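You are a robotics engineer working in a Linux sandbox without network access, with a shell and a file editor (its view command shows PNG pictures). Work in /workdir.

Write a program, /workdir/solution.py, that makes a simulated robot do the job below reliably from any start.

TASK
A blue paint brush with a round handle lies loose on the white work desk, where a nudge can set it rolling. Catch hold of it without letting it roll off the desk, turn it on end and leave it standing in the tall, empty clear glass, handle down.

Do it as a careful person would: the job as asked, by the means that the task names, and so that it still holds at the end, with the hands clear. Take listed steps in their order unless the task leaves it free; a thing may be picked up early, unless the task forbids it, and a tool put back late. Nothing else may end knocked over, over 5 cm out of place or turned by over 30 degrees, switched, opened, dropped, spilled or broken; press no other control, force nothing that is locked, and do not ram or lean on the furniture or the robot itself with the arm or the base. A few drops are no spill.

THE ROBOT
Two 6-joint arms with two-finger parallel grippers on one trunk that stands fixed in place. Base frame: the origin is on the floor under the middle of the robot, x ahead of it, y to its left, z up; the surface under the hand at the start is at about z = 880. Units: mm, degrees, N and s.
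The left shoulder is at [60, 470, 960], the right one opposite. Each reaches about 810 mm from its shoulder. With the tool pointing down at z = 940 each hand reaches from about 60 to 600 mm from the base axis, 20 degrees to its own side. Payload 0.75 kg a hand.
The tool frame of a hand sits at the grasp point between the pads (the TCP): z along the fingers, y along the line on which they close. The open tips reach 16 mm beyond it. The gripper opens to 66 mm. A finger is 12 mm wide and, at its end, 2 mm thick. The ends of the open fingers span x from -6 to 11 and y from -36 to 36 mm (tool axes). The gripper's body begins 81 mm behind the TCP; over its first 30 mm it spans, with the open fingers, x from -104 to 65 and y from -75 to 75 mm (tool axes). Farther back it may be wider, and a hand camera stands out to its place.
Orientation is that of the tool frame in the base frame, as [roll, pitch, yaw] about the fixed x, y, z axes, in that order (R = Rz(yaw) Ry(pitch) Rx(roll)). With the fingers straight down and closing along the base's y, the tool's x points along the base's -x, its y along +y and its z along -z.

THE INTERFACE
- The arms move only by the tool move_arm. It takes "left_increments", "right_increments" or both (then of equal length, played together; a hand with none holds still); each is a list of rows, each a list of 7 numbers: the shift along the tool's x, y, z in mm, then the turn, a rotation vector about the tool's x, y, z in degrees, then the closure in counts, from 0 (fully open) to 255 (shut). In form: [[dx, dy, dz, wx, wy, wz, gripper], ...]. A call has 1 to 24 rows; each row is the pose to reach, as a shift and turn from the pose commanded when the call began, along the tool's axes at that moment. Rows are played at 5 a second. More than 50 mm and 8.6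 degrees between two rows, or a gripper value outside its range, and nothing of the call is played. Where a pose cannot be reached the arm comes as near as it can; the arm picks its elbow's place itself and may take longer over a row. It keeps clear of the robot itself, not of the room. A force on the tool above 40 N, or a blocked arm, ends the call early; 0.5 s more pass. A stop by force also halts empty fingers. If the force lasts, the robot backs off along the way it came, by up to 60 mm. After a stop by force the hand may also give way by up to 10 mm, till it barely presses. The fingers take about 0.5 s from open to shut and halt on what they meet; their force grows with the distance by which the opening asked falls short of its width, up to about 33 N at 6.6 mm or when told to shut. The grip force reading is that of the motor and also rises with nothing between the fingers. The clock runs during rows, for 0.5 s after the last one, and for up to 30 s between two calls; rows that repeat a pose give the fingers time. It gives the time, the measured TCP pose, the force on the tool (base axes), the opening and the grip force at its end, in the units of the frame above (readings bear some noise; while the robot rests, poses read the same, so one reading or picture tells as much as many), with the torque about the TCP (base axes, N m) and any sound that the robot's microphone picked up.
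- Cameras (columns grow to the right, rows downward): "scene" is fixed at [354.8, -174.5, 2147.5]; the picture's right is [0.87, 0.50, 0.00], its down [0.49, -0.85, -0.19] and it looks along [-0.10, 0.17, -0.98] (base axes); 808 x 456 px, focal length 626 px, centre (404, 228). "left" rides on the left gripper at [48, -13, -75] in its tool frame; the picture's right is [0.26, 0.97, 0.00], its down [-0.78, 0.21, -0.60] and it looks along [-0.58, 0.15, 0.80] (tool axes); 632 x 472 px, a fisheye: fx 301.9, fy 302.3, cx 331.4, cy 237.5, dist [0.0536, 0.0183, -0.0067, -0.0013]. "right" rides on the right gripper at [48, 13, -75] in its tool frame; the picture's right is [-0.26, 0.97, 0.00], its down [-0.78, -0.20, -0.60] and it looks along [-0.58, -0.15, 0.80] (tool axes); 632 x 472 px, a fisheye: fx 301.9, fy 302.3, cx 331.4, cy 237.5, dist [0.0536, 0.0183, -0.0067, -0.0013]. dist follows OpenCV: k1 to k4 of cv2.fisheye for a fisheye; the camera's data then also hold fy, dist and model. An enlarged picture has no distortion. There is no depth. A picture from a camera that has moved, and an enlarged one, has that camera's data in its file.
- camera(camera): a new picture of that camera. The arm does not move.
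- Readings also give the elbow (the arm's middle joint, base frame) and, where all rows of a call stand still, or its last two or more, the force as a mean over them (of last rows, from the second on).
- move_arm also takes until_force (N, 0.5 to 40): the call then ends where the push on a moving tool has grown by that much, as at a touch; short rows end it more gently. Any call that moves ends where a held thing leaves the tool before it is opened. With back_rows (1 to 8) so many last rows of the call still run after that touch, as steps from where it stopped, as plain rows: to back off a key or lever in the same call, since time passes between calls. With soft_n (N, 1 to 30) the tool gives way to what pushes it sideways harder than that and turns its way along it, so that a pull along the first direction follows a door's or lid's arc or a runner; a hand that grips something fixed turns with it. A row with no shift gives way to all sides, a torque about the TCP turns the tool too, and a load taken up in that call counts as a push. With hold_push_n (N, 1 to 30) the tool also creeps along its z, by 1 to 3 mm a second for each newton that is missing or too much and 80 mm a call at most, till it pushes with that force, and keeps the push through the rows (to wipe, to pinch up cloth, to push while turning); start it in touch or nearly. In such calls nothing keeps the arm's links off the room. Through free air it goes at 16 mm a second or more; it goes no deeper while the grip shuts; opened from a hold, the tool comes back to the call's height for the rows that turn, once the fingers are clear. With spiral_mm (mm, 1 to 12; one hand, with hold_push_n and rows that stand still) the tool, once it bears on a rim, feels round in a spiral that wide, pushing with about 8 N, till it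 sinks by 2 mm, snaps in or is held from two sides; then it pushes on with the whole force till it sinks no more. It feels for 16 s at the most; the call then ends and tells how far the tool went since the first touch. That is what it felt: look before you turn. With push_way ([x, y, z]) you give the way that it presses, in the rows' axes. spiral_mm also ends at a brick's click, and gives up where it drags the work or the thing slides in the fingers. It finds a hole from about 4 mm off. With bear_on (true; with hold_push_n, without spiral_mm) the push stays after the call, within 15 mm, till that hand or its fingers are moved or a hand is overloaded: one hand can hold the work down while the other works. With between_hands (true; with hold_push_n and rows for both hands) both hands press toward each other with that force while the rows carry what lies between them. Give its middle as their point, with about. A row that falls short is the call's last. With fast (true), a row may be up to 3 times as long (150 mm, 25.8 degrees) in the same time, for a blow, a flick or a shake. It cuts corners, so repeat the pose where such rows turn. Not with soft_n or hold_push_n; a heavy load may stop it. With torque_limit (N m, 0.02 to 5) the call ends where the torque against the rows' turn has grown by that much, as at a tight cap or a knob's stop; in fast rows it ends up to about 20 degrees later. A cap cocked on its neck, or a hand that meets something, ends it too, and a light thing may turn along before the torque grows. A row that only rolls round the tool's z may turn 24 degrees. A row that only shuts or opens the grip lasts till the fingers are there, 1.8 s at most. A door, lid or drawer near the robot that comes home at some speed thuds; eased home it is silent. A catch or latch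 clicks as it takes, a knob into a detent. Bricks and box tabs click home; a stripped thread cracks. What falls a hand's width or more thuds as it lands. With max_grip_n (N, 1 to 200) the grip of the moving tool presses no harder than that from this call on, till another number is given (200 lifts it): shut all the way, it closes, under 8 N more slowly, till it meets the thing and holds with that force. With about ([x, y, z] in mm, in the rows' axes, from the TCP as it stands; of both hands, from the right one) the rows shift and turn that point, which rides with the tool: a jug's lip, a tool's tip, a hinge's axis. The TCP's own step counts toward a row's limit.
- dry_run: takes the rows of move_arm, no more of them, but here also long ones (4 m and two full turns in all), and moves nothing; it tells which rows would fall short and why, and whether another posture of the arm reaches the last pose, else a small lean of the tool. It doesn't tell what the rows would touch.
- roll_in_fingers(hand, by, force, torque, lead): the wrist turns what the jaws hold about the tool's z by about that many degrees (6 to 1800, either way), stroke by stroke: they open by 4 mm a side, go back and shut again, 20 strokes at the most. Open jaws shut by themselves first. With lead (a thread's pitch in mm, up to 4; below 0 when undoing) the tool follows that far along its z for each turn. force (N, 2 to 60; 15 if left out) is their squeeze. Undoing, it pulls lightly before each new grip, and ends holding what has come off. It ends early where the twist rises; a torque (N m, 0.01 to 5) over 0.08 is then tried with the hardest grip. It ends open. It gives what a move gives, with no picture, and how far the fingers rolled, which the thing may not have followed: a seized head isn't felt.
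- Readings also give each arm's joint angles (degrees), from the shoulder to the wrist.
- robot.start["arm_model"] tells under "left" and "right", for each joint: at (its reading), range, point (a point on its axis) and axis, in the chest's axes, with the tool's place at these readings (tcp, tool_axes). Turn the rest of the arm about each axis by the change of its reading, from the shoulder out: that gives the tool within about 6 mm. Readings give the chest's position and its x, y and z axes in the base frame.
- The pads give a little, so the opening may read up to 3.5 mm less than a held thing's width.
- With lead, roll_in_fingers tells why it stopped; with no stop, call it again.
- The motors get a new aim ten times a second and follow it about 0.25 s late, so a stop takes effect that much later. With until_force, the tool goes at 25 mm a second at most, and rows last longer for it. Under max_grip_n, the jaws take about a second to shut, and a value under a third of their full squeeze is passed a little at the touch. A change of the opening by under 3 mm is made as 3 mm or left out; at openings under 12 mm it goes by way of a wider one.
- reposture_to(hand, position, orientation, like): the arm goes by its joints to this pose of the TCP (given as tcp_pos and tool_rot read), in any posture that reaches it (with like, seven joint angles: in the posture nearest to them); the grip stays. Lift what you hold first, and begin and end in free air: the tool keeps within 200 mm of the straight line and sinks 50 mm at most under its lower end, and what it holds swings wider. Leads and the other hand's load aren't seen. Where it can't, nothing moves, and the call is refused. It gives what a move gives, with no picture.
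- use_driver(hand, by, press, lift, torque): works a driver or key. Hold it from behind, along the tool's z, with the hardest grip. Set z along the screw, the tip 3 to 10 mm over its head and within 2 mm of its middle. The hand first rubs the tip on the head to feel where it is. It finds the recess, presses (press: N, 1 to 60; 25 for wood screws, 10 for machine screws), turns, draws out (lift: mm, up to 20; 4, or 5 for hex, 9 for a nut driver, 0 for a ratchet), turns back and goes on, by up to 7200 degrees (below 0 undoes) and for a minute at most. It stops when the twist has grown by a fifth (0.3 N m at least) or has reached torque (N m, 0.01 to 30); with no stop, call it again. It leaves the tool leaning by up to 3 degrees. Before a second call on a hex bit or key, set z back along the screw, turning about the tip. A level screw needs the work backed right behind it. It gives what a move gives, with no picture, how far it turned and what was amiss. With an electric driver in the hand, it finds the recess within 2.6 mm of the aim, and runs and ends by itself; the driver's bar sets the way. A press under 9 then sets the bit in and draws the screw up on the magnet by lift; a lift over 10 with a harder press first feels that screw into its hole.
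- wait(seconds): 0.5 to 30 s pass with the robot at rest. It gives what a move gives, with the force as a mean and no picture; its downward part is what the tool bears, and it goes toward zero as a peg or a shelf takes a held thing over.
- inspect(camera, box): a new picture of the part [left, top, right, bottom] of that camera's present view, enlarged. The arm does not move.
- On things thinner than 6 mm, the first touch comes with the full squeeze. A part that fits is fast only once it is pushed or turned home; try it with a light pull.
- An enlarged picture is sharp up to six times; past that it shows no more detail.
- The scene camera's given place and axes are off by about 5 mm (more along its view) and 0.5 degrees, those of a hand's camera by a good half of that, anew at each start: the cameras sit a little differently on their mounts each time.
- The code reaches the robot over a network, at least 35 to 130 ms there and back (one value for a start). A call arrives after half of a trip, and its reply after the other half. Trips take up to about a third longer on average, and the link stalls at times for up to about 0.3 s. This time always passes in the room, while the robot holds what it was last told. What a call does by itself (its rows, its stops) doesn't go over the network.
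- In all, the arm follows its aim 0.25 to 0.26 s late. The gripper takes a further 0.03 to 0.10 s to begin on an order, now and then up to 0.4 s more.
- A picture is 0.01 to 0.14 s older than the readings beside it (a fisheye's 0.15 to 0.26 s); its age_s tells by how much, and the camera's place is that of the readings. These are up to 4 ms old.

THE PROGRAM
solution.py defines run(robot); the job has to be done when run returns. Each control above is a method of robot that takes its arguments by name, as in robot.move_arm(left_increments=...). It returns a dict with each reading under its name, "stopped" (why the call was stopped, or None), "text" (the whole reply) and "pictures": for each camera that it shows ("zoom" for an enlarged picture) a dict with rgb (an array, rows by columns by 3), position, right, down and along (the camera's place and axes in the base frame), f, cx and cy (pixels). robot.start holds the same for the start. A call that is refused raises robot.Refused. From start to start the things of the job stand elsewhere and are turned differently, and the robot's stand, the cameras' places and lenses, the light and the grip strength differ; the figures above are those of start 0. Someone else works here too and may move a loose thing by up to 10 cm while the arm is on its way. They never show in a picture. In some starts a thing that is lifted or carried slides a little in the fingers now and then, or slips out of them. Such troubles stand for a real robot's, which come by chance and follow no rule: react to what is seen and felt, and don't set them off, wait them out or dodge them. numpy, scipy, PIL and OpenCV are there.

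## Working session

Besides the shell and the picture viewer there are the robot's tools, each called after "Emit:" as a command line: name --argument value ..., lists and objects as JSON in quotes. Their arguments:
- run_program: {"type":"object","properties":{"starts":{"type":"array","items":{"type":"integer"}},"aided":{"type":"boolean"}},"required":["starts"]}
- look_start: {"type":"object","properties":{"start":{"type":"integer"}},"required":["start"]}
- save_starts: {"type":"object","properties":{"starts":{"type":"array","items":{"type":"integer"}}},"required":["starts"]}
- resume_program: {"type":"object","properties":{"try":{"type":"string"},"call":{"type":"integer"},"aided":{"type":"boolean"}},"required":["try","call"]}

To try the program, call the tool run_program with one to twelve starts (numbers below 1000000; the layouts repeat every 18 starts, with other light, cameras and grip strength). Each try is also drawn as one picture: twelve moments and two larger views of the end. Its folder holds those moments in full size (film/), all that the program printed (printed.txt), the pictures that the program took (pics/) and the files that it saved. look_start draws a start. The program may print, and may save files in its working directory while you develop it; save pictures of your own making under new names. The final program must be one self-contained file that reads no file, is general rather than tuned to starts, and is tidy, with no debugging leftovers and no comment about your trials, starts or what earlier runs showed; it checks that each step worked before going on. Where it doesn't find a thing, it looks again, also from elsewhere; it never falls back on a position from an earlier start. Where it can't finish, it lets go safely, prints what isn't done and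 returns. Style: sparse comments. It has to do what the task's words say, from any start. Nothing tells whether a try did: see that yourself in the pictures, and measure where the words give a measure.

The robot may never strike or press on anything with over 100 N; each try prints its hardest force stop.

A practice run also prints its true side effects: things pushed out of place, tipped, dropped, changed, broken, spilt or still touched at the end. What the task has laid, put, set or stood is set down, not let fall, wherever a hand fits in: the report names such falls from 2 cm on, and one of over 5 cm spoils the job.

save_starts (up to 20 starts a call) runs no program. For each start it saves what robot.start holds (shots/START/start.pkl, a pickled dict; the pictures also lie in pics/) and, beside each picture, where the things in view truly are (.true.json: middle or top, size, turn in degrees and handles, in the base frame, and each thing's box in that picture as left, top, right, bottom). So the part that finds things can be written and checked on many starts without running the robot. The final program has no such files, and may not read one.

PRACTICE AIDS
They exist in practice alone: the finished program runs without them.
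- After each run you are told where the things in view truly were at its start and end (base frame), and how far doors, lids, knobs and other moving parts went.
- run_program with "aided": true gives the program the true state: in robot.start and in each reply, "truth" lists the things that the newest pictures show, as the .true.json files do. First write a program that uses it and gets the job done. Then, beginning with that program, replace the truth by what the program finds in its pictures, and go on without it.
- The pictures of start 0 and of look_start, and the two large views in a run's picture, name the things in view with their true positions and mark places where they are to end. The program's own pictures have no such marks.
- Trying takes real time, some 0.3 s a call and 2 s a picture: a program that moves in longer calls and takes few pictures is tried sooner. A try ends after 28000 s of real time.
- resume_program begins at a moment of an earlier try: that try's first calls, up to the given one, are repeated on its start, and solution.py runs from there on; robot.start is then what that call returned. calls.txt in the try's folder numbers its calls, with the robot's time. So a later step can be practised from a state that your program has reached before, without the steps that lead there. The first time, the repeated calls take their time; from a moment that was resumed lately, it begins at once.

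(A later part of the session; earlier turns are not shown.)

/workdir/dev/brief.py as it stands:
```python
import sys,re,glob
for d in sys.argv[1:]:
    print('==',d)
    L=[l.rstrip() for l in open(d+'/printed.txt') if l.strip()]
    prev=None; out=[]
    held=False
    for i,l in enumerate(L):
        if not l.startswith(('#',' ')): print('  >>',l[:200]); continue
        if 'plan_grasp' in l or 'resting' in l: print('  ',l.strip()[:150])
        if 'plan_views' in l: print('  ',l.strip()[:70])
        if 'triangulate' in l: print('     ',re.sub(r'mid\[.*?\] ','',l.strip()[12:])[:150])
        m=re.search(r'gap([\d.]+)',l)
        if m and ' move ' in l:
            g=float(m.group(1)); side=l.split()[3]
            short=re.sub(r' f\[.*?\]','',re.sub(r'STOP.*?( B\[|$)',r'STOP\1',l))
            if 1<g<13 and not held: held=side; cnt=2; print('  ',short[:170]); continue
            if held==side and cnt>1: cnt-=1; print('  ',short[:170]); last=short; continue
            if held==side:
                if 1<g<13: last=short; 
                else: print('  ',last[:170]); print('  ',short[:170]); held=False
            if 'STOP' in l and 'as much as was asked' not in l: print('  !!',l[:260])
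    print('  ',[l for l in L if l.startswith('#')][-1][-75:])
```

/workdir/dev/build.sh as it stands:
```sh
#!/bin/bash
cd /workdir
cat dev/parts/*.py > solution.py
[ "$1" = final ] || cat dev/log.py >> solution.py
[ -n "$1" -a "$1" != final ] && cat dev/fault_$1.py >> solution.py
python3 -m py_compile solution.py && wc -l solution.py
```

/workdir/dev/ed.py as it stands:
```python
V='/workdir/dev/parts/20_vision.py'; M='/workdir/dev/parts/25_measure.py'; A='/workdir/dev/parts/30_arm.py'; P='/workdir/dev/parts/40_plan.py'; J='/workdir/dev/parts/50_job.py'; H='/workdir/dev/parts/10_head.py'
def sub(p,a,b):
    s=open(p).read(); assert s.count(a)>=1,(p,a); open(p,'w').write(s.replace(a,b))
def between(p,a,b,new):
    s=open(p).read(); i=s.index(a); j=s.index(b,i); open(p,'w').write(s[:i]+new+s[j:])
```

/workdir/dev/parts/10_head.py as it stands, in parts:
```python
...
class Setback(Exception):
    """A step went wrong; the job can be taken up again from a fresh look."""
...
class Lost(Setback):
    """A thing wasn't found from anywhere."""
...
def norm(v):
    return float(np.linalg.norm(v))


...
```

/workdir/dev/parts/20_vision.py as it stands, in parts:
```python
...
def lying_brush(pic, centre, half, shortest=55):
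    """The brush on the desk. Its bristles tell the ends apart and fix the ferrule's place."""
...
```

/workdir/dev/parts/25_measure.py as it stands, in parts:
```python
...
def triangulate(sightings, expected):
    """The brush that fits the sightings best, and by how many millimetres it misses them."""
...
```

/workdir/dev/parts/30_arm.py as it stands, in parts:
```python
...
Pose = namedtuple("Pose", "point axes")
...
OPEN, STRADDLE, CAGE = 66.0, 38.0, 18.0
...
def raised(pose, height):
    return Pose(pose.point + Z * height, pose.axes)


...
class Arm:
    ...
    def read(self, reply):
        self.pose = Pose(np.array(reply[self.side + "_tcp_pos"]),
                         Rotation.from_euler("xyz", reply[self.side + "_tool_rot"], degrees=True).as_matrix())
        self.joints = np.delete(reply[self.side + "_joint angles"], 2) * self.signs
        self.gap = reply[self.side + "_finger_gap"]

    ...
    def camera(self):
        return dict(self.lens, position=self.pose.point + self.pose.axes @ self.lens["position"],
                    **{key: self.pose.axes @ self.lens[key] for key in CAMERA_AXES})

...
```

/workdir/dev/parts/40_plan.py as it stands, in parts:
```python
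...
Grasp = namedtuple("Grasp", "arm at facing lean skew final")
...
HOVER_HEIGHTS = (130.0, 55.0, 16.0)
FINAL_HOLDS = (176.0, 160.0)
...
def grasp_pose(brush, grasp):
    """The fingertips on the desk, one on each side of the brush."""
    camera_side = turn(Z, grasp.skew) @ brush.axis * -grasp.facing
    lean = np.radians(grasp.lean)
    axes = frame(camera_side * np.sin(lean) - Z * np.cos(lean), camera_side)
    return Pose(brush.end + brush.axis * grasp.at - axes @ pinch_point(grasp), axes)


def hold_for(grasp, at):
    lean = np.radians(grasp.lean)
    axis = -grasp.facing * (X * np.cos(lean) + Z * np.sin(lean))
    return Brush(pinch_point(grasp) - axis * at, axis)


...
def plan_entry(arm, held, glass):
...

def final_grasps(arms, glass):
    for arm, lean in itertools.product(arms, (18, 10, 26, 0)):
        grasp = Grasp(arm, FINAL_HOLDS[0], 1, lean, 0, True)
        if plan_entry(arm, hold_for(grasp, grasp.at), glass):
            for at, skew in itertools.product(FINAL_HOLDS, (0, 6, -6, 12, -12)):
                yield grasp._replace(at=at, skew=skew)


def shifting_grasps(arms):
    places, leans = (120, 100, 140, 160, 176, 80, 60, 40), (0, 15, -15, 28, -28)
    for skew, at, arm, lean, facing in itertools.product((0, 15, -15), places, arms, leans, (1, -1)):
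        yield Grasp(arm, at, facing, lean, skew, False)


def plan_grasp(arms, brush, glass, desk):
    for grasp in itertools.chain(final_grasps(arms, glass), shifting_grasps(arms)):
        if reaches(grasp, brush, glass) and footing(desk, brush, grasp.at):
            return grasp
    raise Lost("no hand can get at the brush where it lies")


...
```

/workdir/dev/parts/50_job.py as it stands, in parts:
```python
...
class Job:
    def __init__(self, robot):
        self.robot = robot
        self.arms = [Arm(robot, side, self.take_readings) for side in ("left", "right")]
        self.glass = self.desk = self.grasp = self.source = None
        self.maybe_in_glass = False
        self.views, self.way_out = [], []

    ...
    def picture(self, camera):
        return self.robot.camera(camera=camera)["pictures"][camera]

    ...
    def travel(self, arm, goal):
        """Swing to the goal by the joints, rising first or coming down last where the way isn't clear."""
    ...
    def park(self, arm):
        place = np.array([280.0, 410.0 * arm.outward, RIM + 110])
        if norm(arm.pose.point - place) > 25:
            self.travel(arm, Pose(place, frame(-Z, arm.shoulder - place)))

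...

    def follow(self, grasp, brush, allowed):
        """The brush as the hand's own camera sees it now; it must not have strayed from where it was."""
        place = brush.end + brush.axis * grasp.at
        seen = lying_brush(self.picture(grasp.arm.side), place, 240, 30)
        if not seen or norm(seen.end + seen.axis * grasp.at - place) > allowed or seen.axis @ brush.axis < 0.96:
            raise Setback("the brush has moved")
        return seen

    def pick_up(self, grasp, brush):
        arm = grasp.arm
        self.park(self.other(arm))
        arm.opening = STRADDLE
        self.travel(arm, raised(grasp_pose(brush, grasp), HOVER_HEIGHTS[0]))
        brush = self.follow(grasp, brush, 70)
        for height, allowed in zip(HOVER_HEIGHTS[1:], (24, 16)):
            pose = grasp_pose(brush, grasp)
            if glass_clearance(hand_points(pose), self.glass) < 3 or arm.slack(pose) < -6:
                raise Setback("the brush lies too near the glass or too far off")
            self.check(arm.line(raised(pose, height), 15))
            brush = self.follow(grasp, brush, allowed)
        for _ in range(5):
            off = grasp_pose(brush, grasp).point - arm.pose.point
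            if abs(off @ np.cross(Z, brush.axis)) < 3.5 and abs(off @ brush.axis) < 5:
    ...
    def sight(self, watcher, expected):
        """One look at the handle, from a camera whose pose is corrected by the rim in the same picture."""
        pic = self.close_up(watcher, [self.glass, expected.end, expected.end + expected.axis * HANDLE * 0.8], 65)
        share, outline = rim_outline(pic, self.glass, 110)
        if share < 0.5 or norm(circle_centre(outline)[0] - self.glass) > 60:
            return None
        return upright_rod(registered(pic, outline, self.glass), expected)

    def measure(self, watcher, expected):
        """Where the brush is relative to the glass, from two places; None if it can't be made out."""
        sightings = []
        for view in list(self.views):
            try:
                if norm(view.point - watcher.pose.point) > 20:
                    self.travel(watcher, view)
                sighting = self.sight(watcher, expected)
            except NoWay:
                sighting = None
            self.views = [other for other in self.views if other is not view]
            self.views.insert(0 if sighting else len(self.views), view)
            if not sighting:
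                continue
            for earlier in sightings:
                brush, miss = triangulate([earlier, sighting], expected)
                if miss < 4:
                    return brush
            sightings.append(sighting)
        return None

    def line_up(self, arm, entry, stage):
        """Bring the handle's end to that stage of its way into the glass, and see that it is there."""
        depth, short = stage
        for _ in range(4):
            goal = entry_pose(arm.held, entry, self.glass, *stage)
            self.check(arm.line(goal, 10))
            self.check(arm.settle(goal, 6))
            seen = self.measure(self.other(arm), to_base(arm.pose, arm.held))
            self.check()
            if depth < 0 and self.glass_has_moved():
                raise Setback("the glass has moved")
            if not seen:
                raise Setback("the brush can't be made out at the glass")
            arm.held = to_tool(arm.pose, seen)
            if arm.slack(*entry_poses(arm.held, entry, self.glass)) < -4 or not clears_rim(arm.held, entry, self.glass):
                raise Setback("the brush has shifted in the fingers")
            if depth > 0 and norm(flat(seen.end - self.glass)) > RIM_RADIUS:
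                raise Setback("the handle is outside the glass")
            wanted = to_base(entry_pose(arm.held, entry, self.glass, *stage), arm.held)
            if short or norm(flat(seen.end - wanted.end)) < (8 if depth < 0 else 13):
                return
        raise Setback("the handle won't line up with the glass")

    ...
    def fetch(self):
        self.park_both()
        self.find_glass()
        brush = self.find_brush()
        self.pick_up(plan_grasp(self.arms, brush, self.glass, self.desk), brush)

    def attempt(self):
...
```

```bash
cd /workdir; python3 dev/brief.py runs/018_start* | cut -c1-170; dev/build.sh blind
```

```text
== runs/018_start22
   plan_grasp ('left', (176.0, 1, 18, 0, True))
   #19 28.1 move l n6 d[0. 0. 0.] p[330.  181.6 895.7] gap6.7 gf20.9 B[383, 140, 885] y147 t1 z[879, 891] G[407, -89] t0
   #20 30.5 move l n9 d[ 18.8   0.5 -57. ] p[327.8 186.9 936.3] gap6.7 gf21.4 B[384, 147, 924] y147 t1 z[918, 929] G[407, -89] t0
  >> FAULT lay at [314.8 -95.9 884.5] 98.4904955145718
   #26 49.6 move l n5 d[0. 0. 0.] p[305.6 -35.2 900. ] gap6.7 gf21.0 B[313, -105, 885] y97 t2 z[879, 891] G[407, -89] t0
   #27 51.4 move l n5 d[0. 0. 0.] p[308.9 -34.1 900.3] gap17.0 gf0.0 B[313, -105, 885] y97 t0 z[880, 890] G[407, -89] t0
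   plan_grasp ('right', (176.0, 1, 18, 6, True))
   #46 80.2 move r n6 d[0. 0. 0.] p[304.5 -28.1 892.9] gap5.9 gf21.0 B[322, -103, 885] y103 t1 z[879, 892] G[407, -89] t0
   #47 82.6 move r n9 d[ 17.6  -1.1 -57.3] p[302.7 -29.2 933.8] gap5.9 gf21.2 B[321, -105, 927] y103 t2 z[919, 936] G[407, -89] t0
   plan_views (Entry(bearing=83.56771219089069, tilt=0), [array([ 406.3, 
      end[ 393.2 -172.6 1083.7] axis[0.06, -0.02, 1.0] az-19 miss 8.8 | vs expected [-7.6 -8.5  8.2] [ 3.2 -0.6 -0.1]
      end[ 394.  -109.9 1117.6] axis[0.08, -0.03, 1.0] az-17 miss 24.4 | vs expected [-6.7 54.2 42. ] [ 4.8 -1.  -0.2]
      end[ 346.   -95.3 1139.3] axis[0.05, 0.03, 1.0] az30 miss 6.2 | vs expected [-54.8  68.9  63.8] [ 3.   2.3 -0.1]
  >> Taking a fresh look: the brush can't be made out at the glass.
   plan_views (Entry(bearing=83.56749976758732, tilt=0), [array([ 406.3, 
      end[ 389.5 -169.7 1086.2] axis[0.05, -0.01, 1.0] az-10 miss 9.8 | vs expected [-6.9 -6.1 10.9] [ 2.7 -0.5 -0.1]
      end[ 387.6 -153.  1103.8] axis[0.07, -0.06, 1.0] az-42 miss 22.2 | vs expected [-8.8 10.6 28.5] [ 4.  -3.6 -0.3]
      end[ 371.1 -144.  1119.7] axis[0.14, -0.1, 0.98] az-36 miss 8.2 | vs expected [-25.3  19.7  44.5] [ 7.9 -5.9 -0.9]
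  >> Taking a fresh look: the brush can't be made out at the glass.
   plan_views (Entry(bearing=83.56718050307879, tilt=0), [array([ 406.3, 
      end[ 391.9 -172.7 1080.8] axis[0.06, -0.02, 1.0] az-20 miss 4.5 | vs expected [-7.4 -8.4  2.8] [ 3.8 -1.1 -0.1]
      end[ 388.1 -148.7 1117.7] axis[0.11, -0.14, 0.98] az-53 miss 33.5 | vs expected [-11.1  15.6  39.6] [ 6.6 -7.8 -0.9]
      end[ 349.2 -121.8 1135.3] axis[0.36, -0.33, 0.87] az-43 miss 17.7 | vs expected [-50.1  42.5  57.3] [ 20.9 -18.7  -7.2]
  >> Taking a fresh look: the brush can't be made out at the glass.
   plan_views (Entry(bearing=83.56710719145465, tilt=0), [array([ 406.3, 
      end[ 391.6 -172.7 1082.3] axis[0.06, -0.01, 1.0] az-11 miss 8.3 | vs expected [-7.  -7.5  8. ] [ 3.2 -0.7 -0.1]
      end[ 386.8 -147.2 1118.7] axis[0.12, -0.16, 0.98] az-53 miss 36.1 | vs expected [-11.8  18.   44.4] [ 6.6 -9.2 -1.2]
      end[ 351.4 -123.9 1138.4] axis[0.37, -0.34, 0.87] az-42 miss 17.8 | vs expected [-47.2  41.3  64.1] [ 20.9 -19.3  -7.6]
  >> Taking a fresh look: the brush can't be made out at the glass.
   plan_views (Entry(bearing=83.56448869381396, tilt=0), [array([ 406.3, 
      end[ 392.5 -171.1 1086.7] axis[0.06, -0.02, 1.0] az-19 miss 12.6 | vs expected [-6.4 -7.3 12.5] [ 3.2 -1.1 -0.1]
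      end[ 390.5 -155.8 1102.9] axis[0.08, -0.08, 0.99] az-46 miss 23.9 | vs expected [-8.5  8.  28.7] [ 4.5 -4.8 -0.4]
      end[ 377.2 -149.9 1120.1] axis[0.15, -0.11, 0.98] az-37 miss 8.1 | vs expected [-21.8  13.9  46. ] [ 8.2 -6.4 -1. ]
  >> Taking a fresh look: the brush can't be made out at the glass.
   plan_views (Entry(bearing=83.56529246369598, tilt=0), [array([ 406.3, 
      end[ 389.4 -168.3 1076.1] axis[0.06, -0.02, 1.0] az-17 miss 0.0 | vs expected [-9.5 -4.7  1.1] [ 3.5 -1.2 -0.1]
      end[ 405.2  -62.  1114.4] axis[0.02, -0.23, 0.97] az-85 miss 42.2 | vs expected [-3.9 26.1 62.9] [  1.2 -13.3  -1.6]
      end[ 365.9  -69.2 1119.6] axis[0.35, -0.13, 0.93] az-20 miss 41.9 | vs expected [-43.2  18.8  68.1] [20.3 -7.3 -4.1]
      end[ 409.3  -87.  1053.3] axis[-0.01, 0.02, 1.0] az121 miss 0.3 | vs expected [0.2 1.1 1.8] [-0.5  1.2 -0. ]
      end[ 410.   -89.5 1000.5] axis[0.03, 0.01, 1.0] az20 miss 0.0 | vs expected [ 1.3 -0.4 -0.8] [ 1.   0.4 -0. ]
      end[408.1 -87.9 957.2] axis[-0.03, -0.01, 1.0] az-165 miss 0.3 | vs expected [-0.2  2.8  1.5] [-1.6 -0.4 -0. ]
      end[407.5 -89.  907.1] axis[0.01, -0.03, 1.0] az-75 miss 0.6 | vs expected [-0.1  1.2 -2. ] [ 0.4 -2.  -0. ]
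   #157 224.0 move r n5 d[5.  2.2 7.2] p[ 404.3  -99.  1076.8] gap5.9 gf21.7 B[406, -91, 1010] y65 t88 z[897, 1122] G[407, -89] t0
   #158 225.8 move r n5 d[0. 0. 0.] p[ 404.6  -98.8 1077. ] gap18.1 gf0.1 B[419, -76, 1005] y53 t79 z[893, 1116] G[407, -89] t0
      end[ 426.6  -69.2 1054.9] axis[-0.14, -0.13, -0.98] az-137 miss 0.1 | vs expected [18.9 20.6 -0.1] [-8.1 -7.6  1.1]
  >> The brush stands in the glass, handle down.
   3 -7.6] gap65.9 gf0.1 B[419, -76, 1005] y53 t79 z[893, 1116] G[407, -89] t0
== runs/018_start30
   plan_grasp ('left', (176.0, 1, 18, 0, True))
   #18 23.0 move l n6 d[0. 0. 0.] p[451.4 188.9 903. ] gap6.2 gf25.6 B[394, 152, 885] y32 t1 z[880, 890] G[446, -144] t0
   #19 25.3 move l n9 d[ 18.6  -1.3 -57. ] p[447.7 192.  935.3] gap6.0 gf25.5 B[391, 155, 918] y32 t4 z[910, 926] G[446, -144] t0
  >> FAULT lay at [ 311.9 -130.9  884.5] 106.13061050107186
   #24 36.3 move l n5 d[0. 0. 0.] p[295.7 -70.2 898.1] gap6.0 gf25.4 B[307, -145, 893] y104 t9 z[875, 912] G[446, -144] t0
   #25 38.1 move l n5 d[0. 0. 0.] p[299.2 -69.3 898.5] gap17.8 gf0.1 B[308, -146, 885] y104 t0 z[880, 890] G[446, -144] t0
   plan_grasp ('right', (176.0, 1, 18, 0, True))
   #44 65.7 move r n6 d[0. 0. 0.] p[295.6 -78.4 894.1] gap6.0 gf28.6 B[313, -146, 885] y103 t22 z[878, 892] G[446, -144] t0
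   #45 68.1 move r n9 d[ 18.3  -0.7 -57.1] p[292.3 -81.5 927. ] gap6.0 gf28.0 B[308, -150, 921] y103 t25 z[909, 932] G[446, -144] t0
   plan_views (Entry(bearing=91.20826139638183, tilt=0), [array([ 393.3, 
      end[ 433.9 -199.6 1074.8] axis[-0.04, 0.05, 1.0] az128 miss 0.3 | vs expected [-8.1 13.6 -0.5] [-1.9  3.  -0.1]
      end[ 429.8 -125.2 1085.6] axis[0.01, -0.09, 1.0] az-84 miss 26.2 | vs expected [-8.6 12.5 34.2] [ 0.6 -5.  -0.2]
  >> Taking a fresh look: the brush can't be made out at the glass.
   plan_views (Entry(bearing=91.20806108383164, tilt=0), [array([ 393.3, 
  >> Taking a fresh look: the brush can't be made out at the glass.
   plan_views (Entry(bearing=91.20638192992902, tilt=0), [array([ 393.3, 
      end[ 438.  -214.  1075.3] axis[-0.0, -0.09, 1.0] az-91 miss 1.3 | vs expected [-0.7 -1.3 -2.2] [ 0.1 -4.8 -0.2]
  >> Taking a fresh look: the brush can't be made out at the glass.
   plan_views (Entry(bearing=91.20310074127319, tilt=0), [array([ 393.3, 
  >> Taking a fresh look: the brush can't be made out at the glass.
   plan_views (Entry(bearing=91.20673725594618, tilt=0), [array([ 393.3, 
      end[ 440.6 -211.5 1079.7] axis[-0.01, 0.08, 1.0] az95 miss 0.6 | vs expected [1.5 1.7 2.2] [-0.2  4.7 -0.2]
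  >> Taking a fresh look: the brush can't be made out at the glass.
   plan_views (Entry(bearing=91.20742614131467, tilt=0), [array([ 393.3, 
      end[ 438.9 -213.8 1074. ] axis[-0.0, 0.0, 1.0] az156 miss 0.4 | vs expected [-1.6  0.6 -0.7] [-0.3 -0.  -0. ]
      end[ 429.  -123.  1088.3] axis[0.11, -0.19, 0.98] az-61 miss 25.5 | vs expected [-10.   14.7  38.5] [  6.2 -11.1  -1.4]
  >> Taking a fresh look: the brush can't be made out at the glass.
   plan_views (Entry(bearing=91.20737330739075, tilt=0), [array([ 393.3, 
  >> Taking a fresh look: the brush can't be made out at the glass.
   plan_views (Entry(bearing=91.20686974398373, tilt=0), [array([ 393.3, 
  >> Taking a fresh look: the brush can't be made out at the glass.
   plan_views (Entry(bearing=91.20529803655087, tilt=0), [array([ 393.3, 
      end[ 440.2 -214.6 1070.7] axis[-0.04, -0.04, 1.0] az-134 miss 0.1 | vs expected [-0.5 -1.2 -2.7] [-2.5 -2.6 -0.1]
      end[ 434.  -126.7 1090. ] axis[0.18, -0.21, 0.96] az-50 miss 24.3 | vs expected [-4.4 11.3 38.7] [ 10.  -12.2  -2.3]
  >> Taking a fresh look: the brush can't be made out at the glass.
  >> Not done: the brush wasn't seen standing in the glass (too many attempts failed).
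   #188 252.5 move r n5 d[0. 0. 0.] p[291.2 -74.7 894.3] gap6.0 gf27.9 B[309, -142, 885] y104 t22 z[878, 893] G[446, -144] t0
   #189 254.3 move r n5 d[0. 0. 0.] p[289.2 -75.  894.3] gap17.5 gf0.1 B[309, -142, 885] y104 t18 z[879, 891] G[446, -144] t0
   6 9.2] gap38.5 gf0.1 B[309, -142, 885] y104 t18 z[879, 891] G[446, -144] t0
1140 solution.py
```

Emit:
run_program --starts '[31,35]' --aided true

```text
start 31: the program ran to its end; ended at 102 s after 66 calls; force stops 0; side effects: none; picture: runs/019_start31/film.png
truly, at the start (base frame, mm): art brush middle [349.0, 266.0, 885.0], turned -29.0 degrees; jar of brushes top [255.0, -166.0, 894.0], turned -144.0 degrees; tall glass middle [255.0, -166.0, 955.0], turned -144.0 degrees; focal bead middle [500.0, 250.0, 891.0], turned -90.0 degrees; focal bead middle [500.0, 180.0, 891.0], turned -90.0 degrees; focal bead middle [520.0, 215.0, 891.0], turned -90.0 degrees; wet resin bezel pendant middle [520.0, 350.0, 882.0], turned -70.0 degrees; jewelry pliers middle [593.0, 167.0, 888.0], turned -70.0 degrees; picked heart charm middle [532.0, -150.0, 887.0], turned -84.0 degrees; picked star charm middle [560.0, -150.0, 887.0], turned -90.0 degrees; cream sorting dish middle [560.0, -150.0, 891.0], turned -90.0 degrees; pink pick dish middle [570.0, 10.0, 891.0], turned -90.0 degrees; picked bear charm middle [588.0, -150.0, 887.0], turned -90.0 degrees; green finished dish middle [525.0, 520.0, 891.0], turned -90.0 degrees; badge kit middle [533.0, -320.0, 883.0], turned -90.0 degrees; felt buffing block middle [635.0, -250.0, 897.0], turned -85.0 degrees
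truly, at the end (base frame, mm): art brush middle [254.0, -146.0, 1005.0], turned 93.0 degrees; jar of brushes top [255.0, -166.0, 894.0], turned -144.0 degrees; tall glass middle [255.0, -166.0, 955.0], turned -144.0 degrees; cured resin bezel pendant middle [500.0, 415.0, 882.0], turned -105.0 degrees; ordered wristlet middle [520.0, -633.0, 1021.0], turned 0.0 degrees; badge kit middle [523.0, -450.0, 883.0], turned -90.0 degrees; badge kit middle [531.0, -385.0, 883.0], turned -90.0 degrees; wet resin bezel pendant middle [520.0, 350.0, 882.0], turned -70.0 degrees; green finished dish middle [525.0, 520.0, 891.0], turned -90.0 degrees; badge kit middle [533.0, -320.0, 883.0], turned -90.0 degrees; focal bead middle [500.0, 250.0, 891.0], turned -90.0 degrees; order stand middle [520.0, -580.0, 985.0], turned -90.0 degrees; focal bead middle [520.0, 215.0, 891.0], turned -90.0 degrees; focal bead middle [500.0, 180.0, 891.0], turned -90.0 degrees; badge press lever middle [699.0, -437.0, 1128.0], turned to -0.0 degrees (shut 0.0, open 55.0); letter stamping press letter dial middle [666.0, -575.0, 1007.0], turned to 0.0 degrees (shut 0.0, open 300.0)
truly, parts that move: badge press lever turns from 0 (shut) to 55 (open) degrees: -0 at the start, -0 to -0 on the way, -0 at the end; eyelet press lever turns from 0 (shut) to 55 (open) degrees: -0 at the start, -0 to -0 on the way, -0 at the end; letter stamping press letter dial turns from 0 (shut) to 300 (open) degrees: 0 at the start, 0 to 0 on the way, 0 at the end

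start 35: the program ran to its end; ended at 229 s after 159 calls; force stops 0; side effects: none; picture: runs/019_start35/film.png
truly, at the start (base frame, mm): art brush middle [385.0, 129.0, 885.0], turned -171.0 degrees; jar of brushes top [330.0, -93.0, 894.0], turned -84.0 degrees; tall glass middle [330.0, -93.0, 955.0], turned -84.0 degrees; focal bead middle [600.0, 130.0, 891.0], turned -90.0 degrees; focal bead middle [600.0, 200.0, 891.0], turned -90.0 degrees; focal bead middle [620.0, 165.0, 891.0], turned -90.0 degrees; picked heart charm middle [632.0, -200.0, 887.0], turned -84.0 degrees
truly, at the end (base frame, mm): art brush middle [385.0, 129.0, 885.0], turned -171.0 degrees; jar of brushes top [330.0, -93.0, 894.0], turned -84.0 degrees; tall glass middle [330.0, -93.0, 955.0], turned -84.0 degrees; green finished dish middle [625.0, 470.0, 891.0], turned -90.0 degrees; badge kit middle [631.0, -435.0, 883.0], turned -90.0 degrees; badge kit middle [623.0, -500.0, 883.0], turned -90.0 degrees; badge kit middle [633.0, -370.0, 883.0], turned -90.0 degrees
```

```bash
cd /workdir; python3 dev/brief.py runs/019_start* | cut -c1-170; dev/build.sh
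```

```text
== runs/019_start31
   plan_grasp ('left', (176.0, 1, 18, 0, True))
   #25 30.1 move l n6 d[0. 0. 0.] p[402.5 236.1 898.9] gap6.6 gf27.3 B[347, 264, 885] y-31 t20 z[878, 891] G[255, -166] t0
   #26 32.4 move l n9 d[ 18.2  -0.5 -57.2] p[401.8 239.3 940.1] gap6.6 gf27.2 B[346, 268, 929] y-30 t20 z[918, 940] G[255, -166] t0
   plan_views (Entry(bearing=-97.23619632130217, tilt=0), [array([  78.4,
      end[ 238.2  -43.5 1080. ] axis[-0.03, -0.02, 1.0] az-142 miss 0.7 | vs expected [-14.2  24.    4.5] [-1.8 -1.5 -0. ]
      end[ 246.5 -142.9 1058.2] axis[-0.01, 0.03, 1.0] az108 miss 0.5 | vs expected [ 1.8 -0.   1.3] [ 0.   0.9 -0. ]
      end[ 242.5 -138.2  996.7] axis[0.0, -0.02, 1.0] az-82 miss 0.5 | vs expected [-0.6  1.2 -2.8] [-0.1 -0.3 -0. ]
      end[ 243.8 -140.9  955.7] axis[-0.01, 0.01, 1.0] az142 miss 0.4 | vs expected [ 0.1  2.7 -3.1] [-0.2 -0.4  0. ]
      end[ 241.9 -139.4  911.6] axis[0.0, -0.0, 1.0] az-21 miss 0.2 | vs expected [-2.   1.1 -2.6] [ 0.2 -0.3  0. ]
   #55 77.9 move l n4 d[5.8 0.5 1.9] p[ 266.6 -150.1 1075.9] gap5.9 gf25.9 B[255, -165, 1007] y-77 t89 z[895, 1120] G[255, -166] t0
   #56 80.0 move l n5 d[0. 0. 0.] p[ 266.5 -150.1 1075.7] gap18.2 gf0.1 B[254, -146, 1005] y93 t98 z[893, 1117] G[255, -166] t0
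      end[ 240.7 -113.8 1056.3] axis[0.02, -0.15, -0.99] az-82 miss 0.0 | vs expected [-3.3 26.9  1.3] [ 1.2 -8.8  0.7]
  >> The brush stands in the glass, handle down.
    7.9] gap66.1 gf0.1 B[254, -146, 1005] y93 t98 z[893, 1117] G[255, -166] t0
== runs/019_start35
   plan_grasp ('left', (176.0, 1, 18, 0, True))
  >> Taking a fresh look: the brush has moved.
   plan_grasp ('left', (176.0, 1, 18, 0, True))
  >> Taking a fresh look: the brush has moved.
   plan_grasp ('left', (176.0, 1, 18, 0, True))
  >> Taking a fresh look: the brush has moved.
   plan_grasp ('left', (176.0, 1, 18, 0, True))
  >> Taking a fresh look: the brush has moved.
   plan_grasp ('left', (176.0, 1, 18, 0, True))
  >> Taking a fresh look: the brush has moved.
   plan_grasp ('left', (176.0, 1, 18, 0, True))
  >> Taking a fresh look: the brush has moved.
   plan_grasp ('left', (176.0, 1, 18, 0, True))
  >> Taking a fresh look: the brush has moved.
   plan_grasp ('left', (176.0, 1, 18, 0, True))
  >> Taking a fresh look: the brush has moved.
   plan_grasp ('left', (176.0, 1, 18, 0, True))
  >> Taking a fresh look: the brush has moved.
   plan_grasp ('left', (176.0, 1, 18, 0, True))
  >> Taking a fresh look: the brush has moved.
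  >> Not done: the brush wasn't seen standing in the glass (too many attempts failed).
   .6  9. ] gap38.0 gf0.0 B[385, 129, 885] y-171 t0 z[880, 890] G[330, -93] t0
1135 solution.py
```

```bash
cd /workdir; grep -v "^ *$" runs/019_start35/printed.txt | sed -n '8,48p' | cut -c1-170; echo; grep -v "^ *$" runs/018_start30/printed.txt | sed -n '66,112p' | sed 's/ f\[.*//; s/ B\[.*//' | cut -c1-200
```

```text
#6 10.8 move l n8 d[ -11.7 -157.9   31.4] p[ 363.9  170.4 1179.5] f[-17.   15.5 -20.1] gap66.0 gf0.0 B[385, 129, 885] y-171 t0 z[880, 890] G[330, -93] t0
#7 10.8 came left B[385, 129, 885] y-171 t0 z[880, 890] G[330, -93] t0
     rim_outline (0.5, (array([ 464.4,  345.7, 1030. ]), 30.00047933657255))
#8 10.8 insp left B[385, 129, 885] y-171 t0 z[880, 890] G[330, -93] t0
     rim_outline (0.74, (array([ 463.3,  345.3, 1030. ]), 28.72905701281594))
#9 12.8 move l n5 d[  -0.3 -115.5    0.3] p[ 312.3   65.2 1189.1] f[ 14.9 -19.8  17.8] gap66.0 gf0.1 B[385, 129, 885] y-171 t0 z[880, 890] G[330, -93] t0
#10 12.8 came left B[385, 129, 885] y-171 t0 z[880, 890] G[330, -93] t0
     rim_outline (1.0, (array([ 310.7,  -89.4, 1030. ]), 31.054322929573395))
#11 12.8 insp left B[385, 129, 885] y-171 t0 z[880, 890] G[330, -93] t0
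     rim_outline (0.94, (array([ 311.1,  -89.4, 1030. ]), 30.978528260973917))
#12 12.8 came scene B[385, 129, 885] y-171 t0 z[880, 890] G[330, -93] t0
#13 16.3 move l n12 d[ 180.6  163.6 -102.2] p[ 300.8  331.7 1179. ] f[11.9 -6.6 10. ] gap66.0 gf0.1 B[385, 129, 885] y-171 t0 z[880, 890] G[330, -93] t0
#14 16.3 came left B[385, 129, 885] y-171 t0 z[880, 890] G[330, -93] t0
     lying_brush end[474.5 130.4 884.5] mid[365.9 101.2 884.5] axis[-0.97, -0.26, 0.0] az-165
     plan_grasp ('left', (176.0, 1, 18, 0, True))
#15 22.3 move l n24 d[   0.6 -185.   176. ] p[ 313.3  120.9 1050.1] f[-8.  16.1 -6.3] gap38.0 gf0.1 B[385, 129, 885] y-171 t0 z[880, 890] G[330, -93] t0
#16 23.7 move l n4 d[-33.3  15.   14. ] p[ 299.8   89.9 1028. ] f[-7.2 17.7 -6.9] gap38.0 gf0.1 B[385, 129, 885] y-171 t0 z[880, 890] G[330, -93] t0
#17 23.7 came left B[385, 129, 885] y-171 t0 z[880, 890] G[330, -93] t0
     lying_brush None
Taking a fresh look: the brush has moved.
#18 28.9 move l n22 d[  99.6 -314.2  -82.3] p[ 288.4  406.3 1136.4] f[11.3 -4.5  8.5] gap38.0 gf0.1 B[385, 129, 885] y-171 t0 z[880, 890] G[330, -93] t0
#19 30.5 move l n5 d[-88.6 -55.2 -40. ] p[ 350.   334.2 1178.2] f[-11.9   5.8 -12.1] gap66.0 gf0.1 B[385, 129, 885] y-171 t0 z[880, 890] G[330, -93] t0
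#20 30.5 came left B[385, 129, 885] y-171 t0 z[880, 890] G[330, -93] t0
     rim_outline (0.28, (array([ 586.7,  361.5, 1030. ]), 25.972826542185466))
#21 32.9 move l n8 d[ -10.2 -161.3   34.3] p[ 364.4  166.3 1177.1] f[-16.7  16.1 -19.2] gap66.0 gf0.1 B[385, 129, 885] y-171 t0 z[880, 890] G[330, -93] t0
#22 32.9 came left B[385, 129, 885] y-171 t0 z[880, 890] G[330, -93] t0
     rim_outline (0.47, (array([ 464.5,  343.6, 1030. ]), 30.210980493829894))
#23 32.9 insp left B[385, 129, 885] y-171 t0 z[880, 890] G[330, -93] t0
     rim_outline (0.75, (array([ 463.7,  343. , 1030. ]), 28.509917639401873))
#24 34.9 move l n5 d[   1.5 -112.9   -1.5] p[ 309.9   69.2 1186. ] f[ 13.  -18.2  15.6] gap66.0 gf0.1 B[385, 129, 885] y-171 t0 z[880, 890] G[330, -93] t0
#25 34.9 came left B[385, 129, 885] y-171 t0 z[880, 890] G[330, -93] t0
     rim_outline (0.99, (array([ 310.5,  -89.2, 1030. ]), 30.984920764485526))
#26 34.9 insp left B[385, 129, 885] y-171 t0 z[880, 890] G[330, -93] t0
     rim_outline (0.99, (array([ 311.4,  -89.2, 1030. ]), 31.08113230866211))
#27 34.9 came scene B[385, 129, 885] y-171 t0 z[880, 890] G[330, -93] t0
#28 38.4 move l n12 d[ 176.2  163.1 -100.1] p[ 305.2  330.6 1177.2] f[11.9 -6.8 11.3] gap66.0 gf0.1 B[385, 129, 885] y-171 t0 z[880, 890] G[330, -93] t0
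#29 38.4 came left B[385, 129, 885] y-171 t0 z[880, 890] G[330, -93] t0
     lying_brush end[475.  130.3 884.5] mid[366.4 100.9 884.5] axis[-0.97, -0.26, 0.0] az-165
     plan_grasp ('left', (176.0, 1, 18, 0, True))
#30 44.4 move l n24 d[   4.9 -183.4  175. ] p[ 313.5  118.8 1051.2] f[-5.8 12.3 -3.5] gap38.0 gf0.1 B[385, 129, 885] y-171 t0 z[880, 890] G[330, -93] t0
#31 45.8 move l n4 d[-33.4  14.8  13.5] p[ 299.5   89.4 1029.3] f[-7.  17.2 -7.3] gap38.0 gf0.1 B[385, 129, 885] y-171 t0 z[880, 890] G[330, -93] t0

#47 68.1 insp scene
     rim_outline (1.0, (array([ 438.6, -138.3, 1030. ]), 30.729103012360984))
     plan_views (Entry(bearing=91.20826139638183, tilt=0), [array([ 393.3,   24.6, 1129.1]), array([ 291.3,  -55.2, 1129.1])])
#48 69.7 move r n4 d[ 20.7   1.7 -56.3] p[292.2 -80.4 986.8]
#49 74.3 move r n20 d[ 264.5 -109.7 -225.2] p[ 444.4 -237.9 1290.5]
#50 75.4 move r n3 d[29.8  3.2 21.5] p[ 441.7 -226.2 1256.9]
#51 76.4 move r n2 d[0.9 1.2 0.7] p[ 441.2 -226.1 1256.1]
#52 80.4 move l n17 d[-213.  -347.1   34.4] p[ 389.6   26.1 1128.6]
#53 80.4 insp left
     rim_outline (0.81, (array([ 435.6, -164.7, 1030. ]), 34.40419651894396))
     upright_rod 29.3
#54 83.2 move l n11 d[ -46.9 -109.    48.2] p[ 293.   -61.6 1117. ]
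#55 83.2 insp left
     rim_outline (0.51, (array([ 411.8, -122.4, 1030. ]), 24.967907911991635))
     upright_rod 31.6
     triangulate end[ 433.9 -199.6 1074.8] mid[ 429.5 -193.9 1187. ] axis[-0.04, 0.05, 1.0] az128 miss 0.3 | vs expected [-8.1 13.6 -0.5] [-1.9  3.  -0.1]
#56 83.2 came scene
     rim_outline (1.0, (array([ 437.6, -138.5, 1030. ]), 30.67341372041551))
#57 83.2 insp scene
     rim_outline (1.0, (array([ 438.7, -138.3, 1030. ]), 30.686670575528083))
#58 85.5 move r n7 d[  7.7 -12.4  56.9] p[ 443.7 -175.2 1243.4]
#59 86.4 move r n2 d[11.1 -8.2  4.6] p[ 451.4 -172.5 1231. ]
#60 86.4 insp left
     rim_outline (0.53, (array([ 411.4, -122.2, 1030. ]), 24.87675377713755))
     upright_rod 21.1
#61 89.3 move l n11 d[-42.  125.  -10.1] p[ 393.9   25.5 1127.4]
#62 89.3 insp left
     rim_outline (0.75, (array([ 438.6, -159.5, 1030. ]), 32.657027096693895))
     upright_rod 34.6
     triangulate end[ 429.8 -125.2 1085.6] mid[ 430.8 -134.8 1197.7] axis[0.01, -0.09, 1.0] az-84 miss 26.2 | vs expected [-8.6 12.5 34.2] [ 0.6 -5.  -0.2]
#63 89.3 came scene
     rim_outline (0.76, (array([ 437.7, -138.5, 1030. ]), 30.645239824256304))
#64 89.3 insp scene
     rim_outline (0.75, (array([ 438.6, -138.3, 1030. ]), 30.712804062143224))
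Taking a fresh look: the brush can't be made out at the glass.
#65 91.7 move r n8 d[-11.1  12.9 -58.1] p[ 450.1 -223.6 1241.7]
#66 95.7 move l n17 d[ 328.8  -50.  -223.5] p[ 282.2  410.2 1141.8]
#67 95.7 came scene
     rim_outline (1.0, (array([ 437.6, -138.5, 1030. ]), 30.657977945543664))
#68 95.7 insp scene
     rim_outline (1.0, (array([ 438.6, -138.3, 1030. ]), 30.690676681222673))
     plan_views (Entry(bearing=91.20806108383164, tilt=0), [array([ 393.3,   24.6, 1129.1]), array([ 291.3,  -55.2, 1129.1])])
#69 97.1 move r n2 d[ -3.7  -2.8 -26.9] p[ 454.2 -248.7 1254.9]
#70 98.0 move r n2 d[0.4 0.8 0.3] p[ 452.9 -248.8 1255.4]
#71 102.0 move l n17 d[-212.1 -340.9   23.6] p[ 391.9   31.1 1128.7]
#72 102.0 insp left
     rim_outline (0.76, (array([ 437.4, -158.1, 1030. ]), 32.52483725451399))
```

```bash
cd /workdir; ls runs/018_start30/pics | head -60 | tr '\n' ' '; echo; ls runs/019_start35/pics | head -24 | tr '\n' ' '; cat dev/mont.py
```

```text
000_left.json 000_left.png 000_right.json 000_right.png 000_scene.json 000_scene.png 004_scene.json 004_scene.png 005_zoom.json 005_zoom.png 006_scene.json 006_scene.png 008_left.json 008_left.png 011_left.json 011_left.png 013_left.json 013_left.png 015_left.json 015_left.png 019_left.json 019_left.png 039_scene.json 039_scene.png 040_zoom.json 040_zoom.png 041_scene.json 041_scene.png 043_right.json 043_right.png 046_right.json 046_right.png 048_right.json 048_right.png 052_right.json 052_right.png 057_scene.json 057_scene.png 058_zoom.json 058_zoom.png 066_zoom.json 066_zoom.png 068_zoom.json 068_zoom.png 069_scene.json 069_scene.png 070_zoom.json 070_zoom.png 073_zoom.json 073_zoom.png 076_zoom.json 076_zoom.png 077_scene.json 077_scene.png 078_zoom.json 078_zoom.png 082_scene.json 082_scene.png 083_zoom.json 083_zoom.png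 
000_left.json 000_left.png 000_right.json 000_right.png 000_scene.json 000_scene.png 005_left.json 005_left.png 006_zoom.json 006_zoom.png 008_left.json 008_left.png 009_zoom.json 009_zoom.png 012_left.json 012_left.png 013_zoom.json 013_zoom.png 014_scene.json 014_scene.png 016_left.json 016_left.png 020_left.json 020_left.png import sys
from PIL import Image, ImageDraw
def mont(files,out,cols=2,scale=1.0,label=True):
    ims=[Image.open(f).convert('RGB') for f in files]
    ims=[i.resize((int(i.width*scale),int(i.height*scale)),Image.LANCZOS) for i in ims]
    w=max(i.width for i in ims);h=max(i.height for i in ims)
    W=Image.new('RGB',(w*cols,h*((len(ims)+cols-1)//cols)))
    for k,(i,f) in enumerate(zip(ims,files)):
        if label: ImageDraw.Draw(i).text((3,3),f[-32:],fill=(0,255,0))
        W.paste(i,((k%cols)*w,(k//cols)*h))
    W.save(out)
if __name__=='__main__':
    mont(sys.argv[4:],sys.argv[1],int(sys.argv[2]),float(sys.argv[3]))
```

```bash
cd /workdir; python3 dev/mont.py /tmp/m.png 3 0.62 runs/018_start30/pics/{066,068,073,076}_zoom.png runs/019_start35/pics/{016,020}_left.png
```

```text
(no output)
```

View /tmp/m.png

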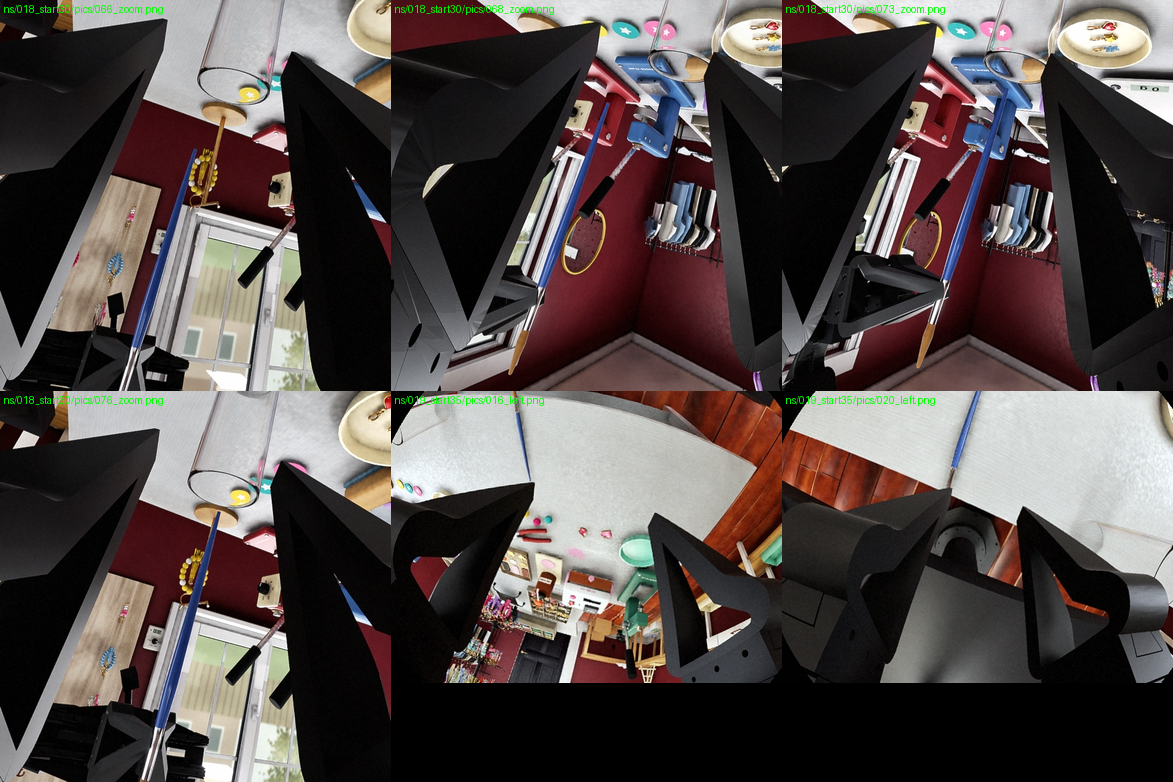

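```bash
cd /workdir; python3 - <<'EOF'
exec(open('/workdir/dev/ed.py').read())
between(P,"def final_grasps(arms, glass):","def shifting_grasps(",'''def final_grasps(arms, glass, misses=0):
    """Holds that serve for the glass, by the first arm that reaches into it; another lean after each miss."""
    for arm in arms:
        grasps = [Grasp(arm, FINAL_HOLDS[0], 1, lean, 0, True) for lean in np.roll((18, 10, 26, 0), -misses)]
        grasps = [grasp for grasp in grasps if plan_entry(arm, hold_for(grasp, grasp.at), glass)]
        if grasps:
            return [grasp._replace(at=at, skew=skew)
                    for grasp, at, skew in itertools.product(grasps, FINAL_HOLDS, (0, 6, -6, 12, -12))]
    raise Lost("no hand can reach into the glass")


''')
sub(P,"""def plan_grasp(arms, brush, glass, desk):
    for grasp in itertools.chain(final_grasps(arms, glass), shifting_grasps(arms)):""","""def plan_grasp(arms, brush, glass, desk, misses):
    for grasp in itertools.chain(final_grasps(arms, glass, misses), shifting_grasps(arms)):""")
sub(J,"""        self.glass = self.desk = self.grasp = self.source = None
        self.maybe_in_glass = False
""","""        self.glass = self.desk = self.grasp = self.source = self.last_seen = None
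        self.maybe_in_glass, self.misses = False, 0
""")
sub(J,"""        self.pick_up(plan_grasp(self.arms, brush, self.glass, self.desk), brush)
""","""        unmoved = self.last_seen and norm(brush.end - self.last_seen.end) < 15
        self.misses, self.last_seen = self.misses + 1 if unmoved else 0, brush
        self.pick_up(plan_grasp(self.arms, brush, self.glass, self.desk, self.misses), brush)
""")
between(J,"    def follow(","        for height, allowed in zip(",'''    def close_look(self, grasp, brush):
        return lying_brush(self.picture(grasp.arm.side), brush.end + brush.axis * grasp.at, 240, 30)

    def follow(self, grasp, brush, allowed, seen=None):
        """The brush as the hand's own camera sees it now; it must not have strayed from where it was."""
        seen = seen or self.close_look(grasp, brush)
        if not seen:
            raise Setback("the brush isn't under the hand")
        if norm(seen.end - brush.end + (seen.axis - brush.axis) * grasp.at) > allowed or seen.axis @ brush.axis < 0.96:
            raise Setback("the brush has moved")
        return seen

    def hover_over(self, grasp, brush):
        """The first look from above the brush; from a little aside if a finger hides it."""
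        hover = raised(grasp_pose(brush, grasp), HOVER_HEIGHTS[0])
        grasp.arm.opening = OPEN
        for aside in (0, 30, -30):
            self.travel(grasp.arm, Pose(hover.point + aside * np.cross(Z, brush.axis), hover.axes))
            seen = self.close_look(grasp, brush)
            if seen:
                break
        return self.follow(grasp, brush, 70, seen)

    def pick_up(self, grasp, brush):
        arm = grasp.arm
        self.park(self.other(arm))
        brush = self.hover_over(grasp, brush)
        arm.opening = STRADDLE
''')
between(J,"    def measure(","    def line_up(",'''    def sightings(self, watcher, expected):
        """From the free hand's views, those that served last coming first; then from the scene camera."""
        for view in list(self.views):
            try:
                if norm(view.point - watcher.pose.point) > 20:
                    self.travel(watcher, view)
                sighting = self.sight(watcher, expected)
            except NoWay:
                sighting = None
            self.views = [other for other in self.views if other is not view]
            self.views.insert(0 if sighting else len(self.views), view)
            yield sighting
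        yield self.sight(None, expected)

    def measure(self, watcher, expected):
        """Where the brush is relative to the glass, from two views that agree; None if there are none."""
        earlier = []
        for sighting in filter(None, self.sightings(watcher, expected)):
            for other in earlier:
                brush, miss = triangulate([other, sighting], expected)
                if miss < 4:
                    return brush
            earlier.append(sighting)
        return None

''')
EOF
sed -n '/def close_look/,/self.touch_down(arm, grasp_pose/p' dev/parts/50_job.py
```

```text
    def close_look(self, grasp, brush):
        return lying_brush(self.picture(grasp.arm.side), brush.end + brush.axis * grasp.at, 240, 30)

    def follow(self, grasp, brush, allowed, seen=None):
        """The brush as the hand's own camera sees it now; it must not have strayed from where it was."""
        seen = seen or self.close_look(grasp, brush)
        if not seen:
            raise Setback("the brush isn't under the hand")
        if norm(seen.end - brush.end + (seen.axis - brush.axis) * grasp.at) > allowed or seen.axis @ brush.axis < 0.96:
            raise Setback("the brush has moved")
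        return seen

    def hover_over(self, grasp, brush):
        """The first look from above the brush; from a little aside if a finger hides it."""
        hover = raised(grasp_pose(brush, grasp), HOVER_HEIGHTS[0])
        grasp.arm.opening = OPEN
        for aside in (0, 30, -30):
            self.travel(grasp.arm, Pose(hover.point + aside * np.cross(Z, brush.axis), hover.axes))
            seen = self.close_look(grasp, brush)
            if seen:
                break
        return self.follow(grasp, brush, 70, seen)

    def pick_up(self, grasp, brush):
        arm = grasp.arm
        self.park(self.other(arm))
        brush = self.hover_over(grasp, brush)
        arm.opening = STRADDLE
        for height, allowed in zip(HOVER_HEIGHTS[1:], (24, 16)):
            pose = grasp_pose(brush, grasp)
            if glass_clearance(hand_points(pose), self.glass) < 3 or arm.slack(pose) < -6:
                raise Setback("the brush lies too near the glass or too far off")
            self.check(arm.line(raised(pose, height), 15))
            brush = self.follow(grasp, brush, allowed)
        for _ in range(5):
            off = grasp_pose(brush, grasp).point - arm.pose.point
            if abs(off @ np.cross(Z, brush.axis)) < 3.5 and abs(off @ brush.axis) < 5:
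                break
            self.check(arm.line(raised(grasp_pose(brush, grasp), HOVER_HEIGHTS[-1]), 8))
            brush = self.follow(grasp, brush, 10)

        self.touch_down(arm, grasp_pose(brush, grasp))
```

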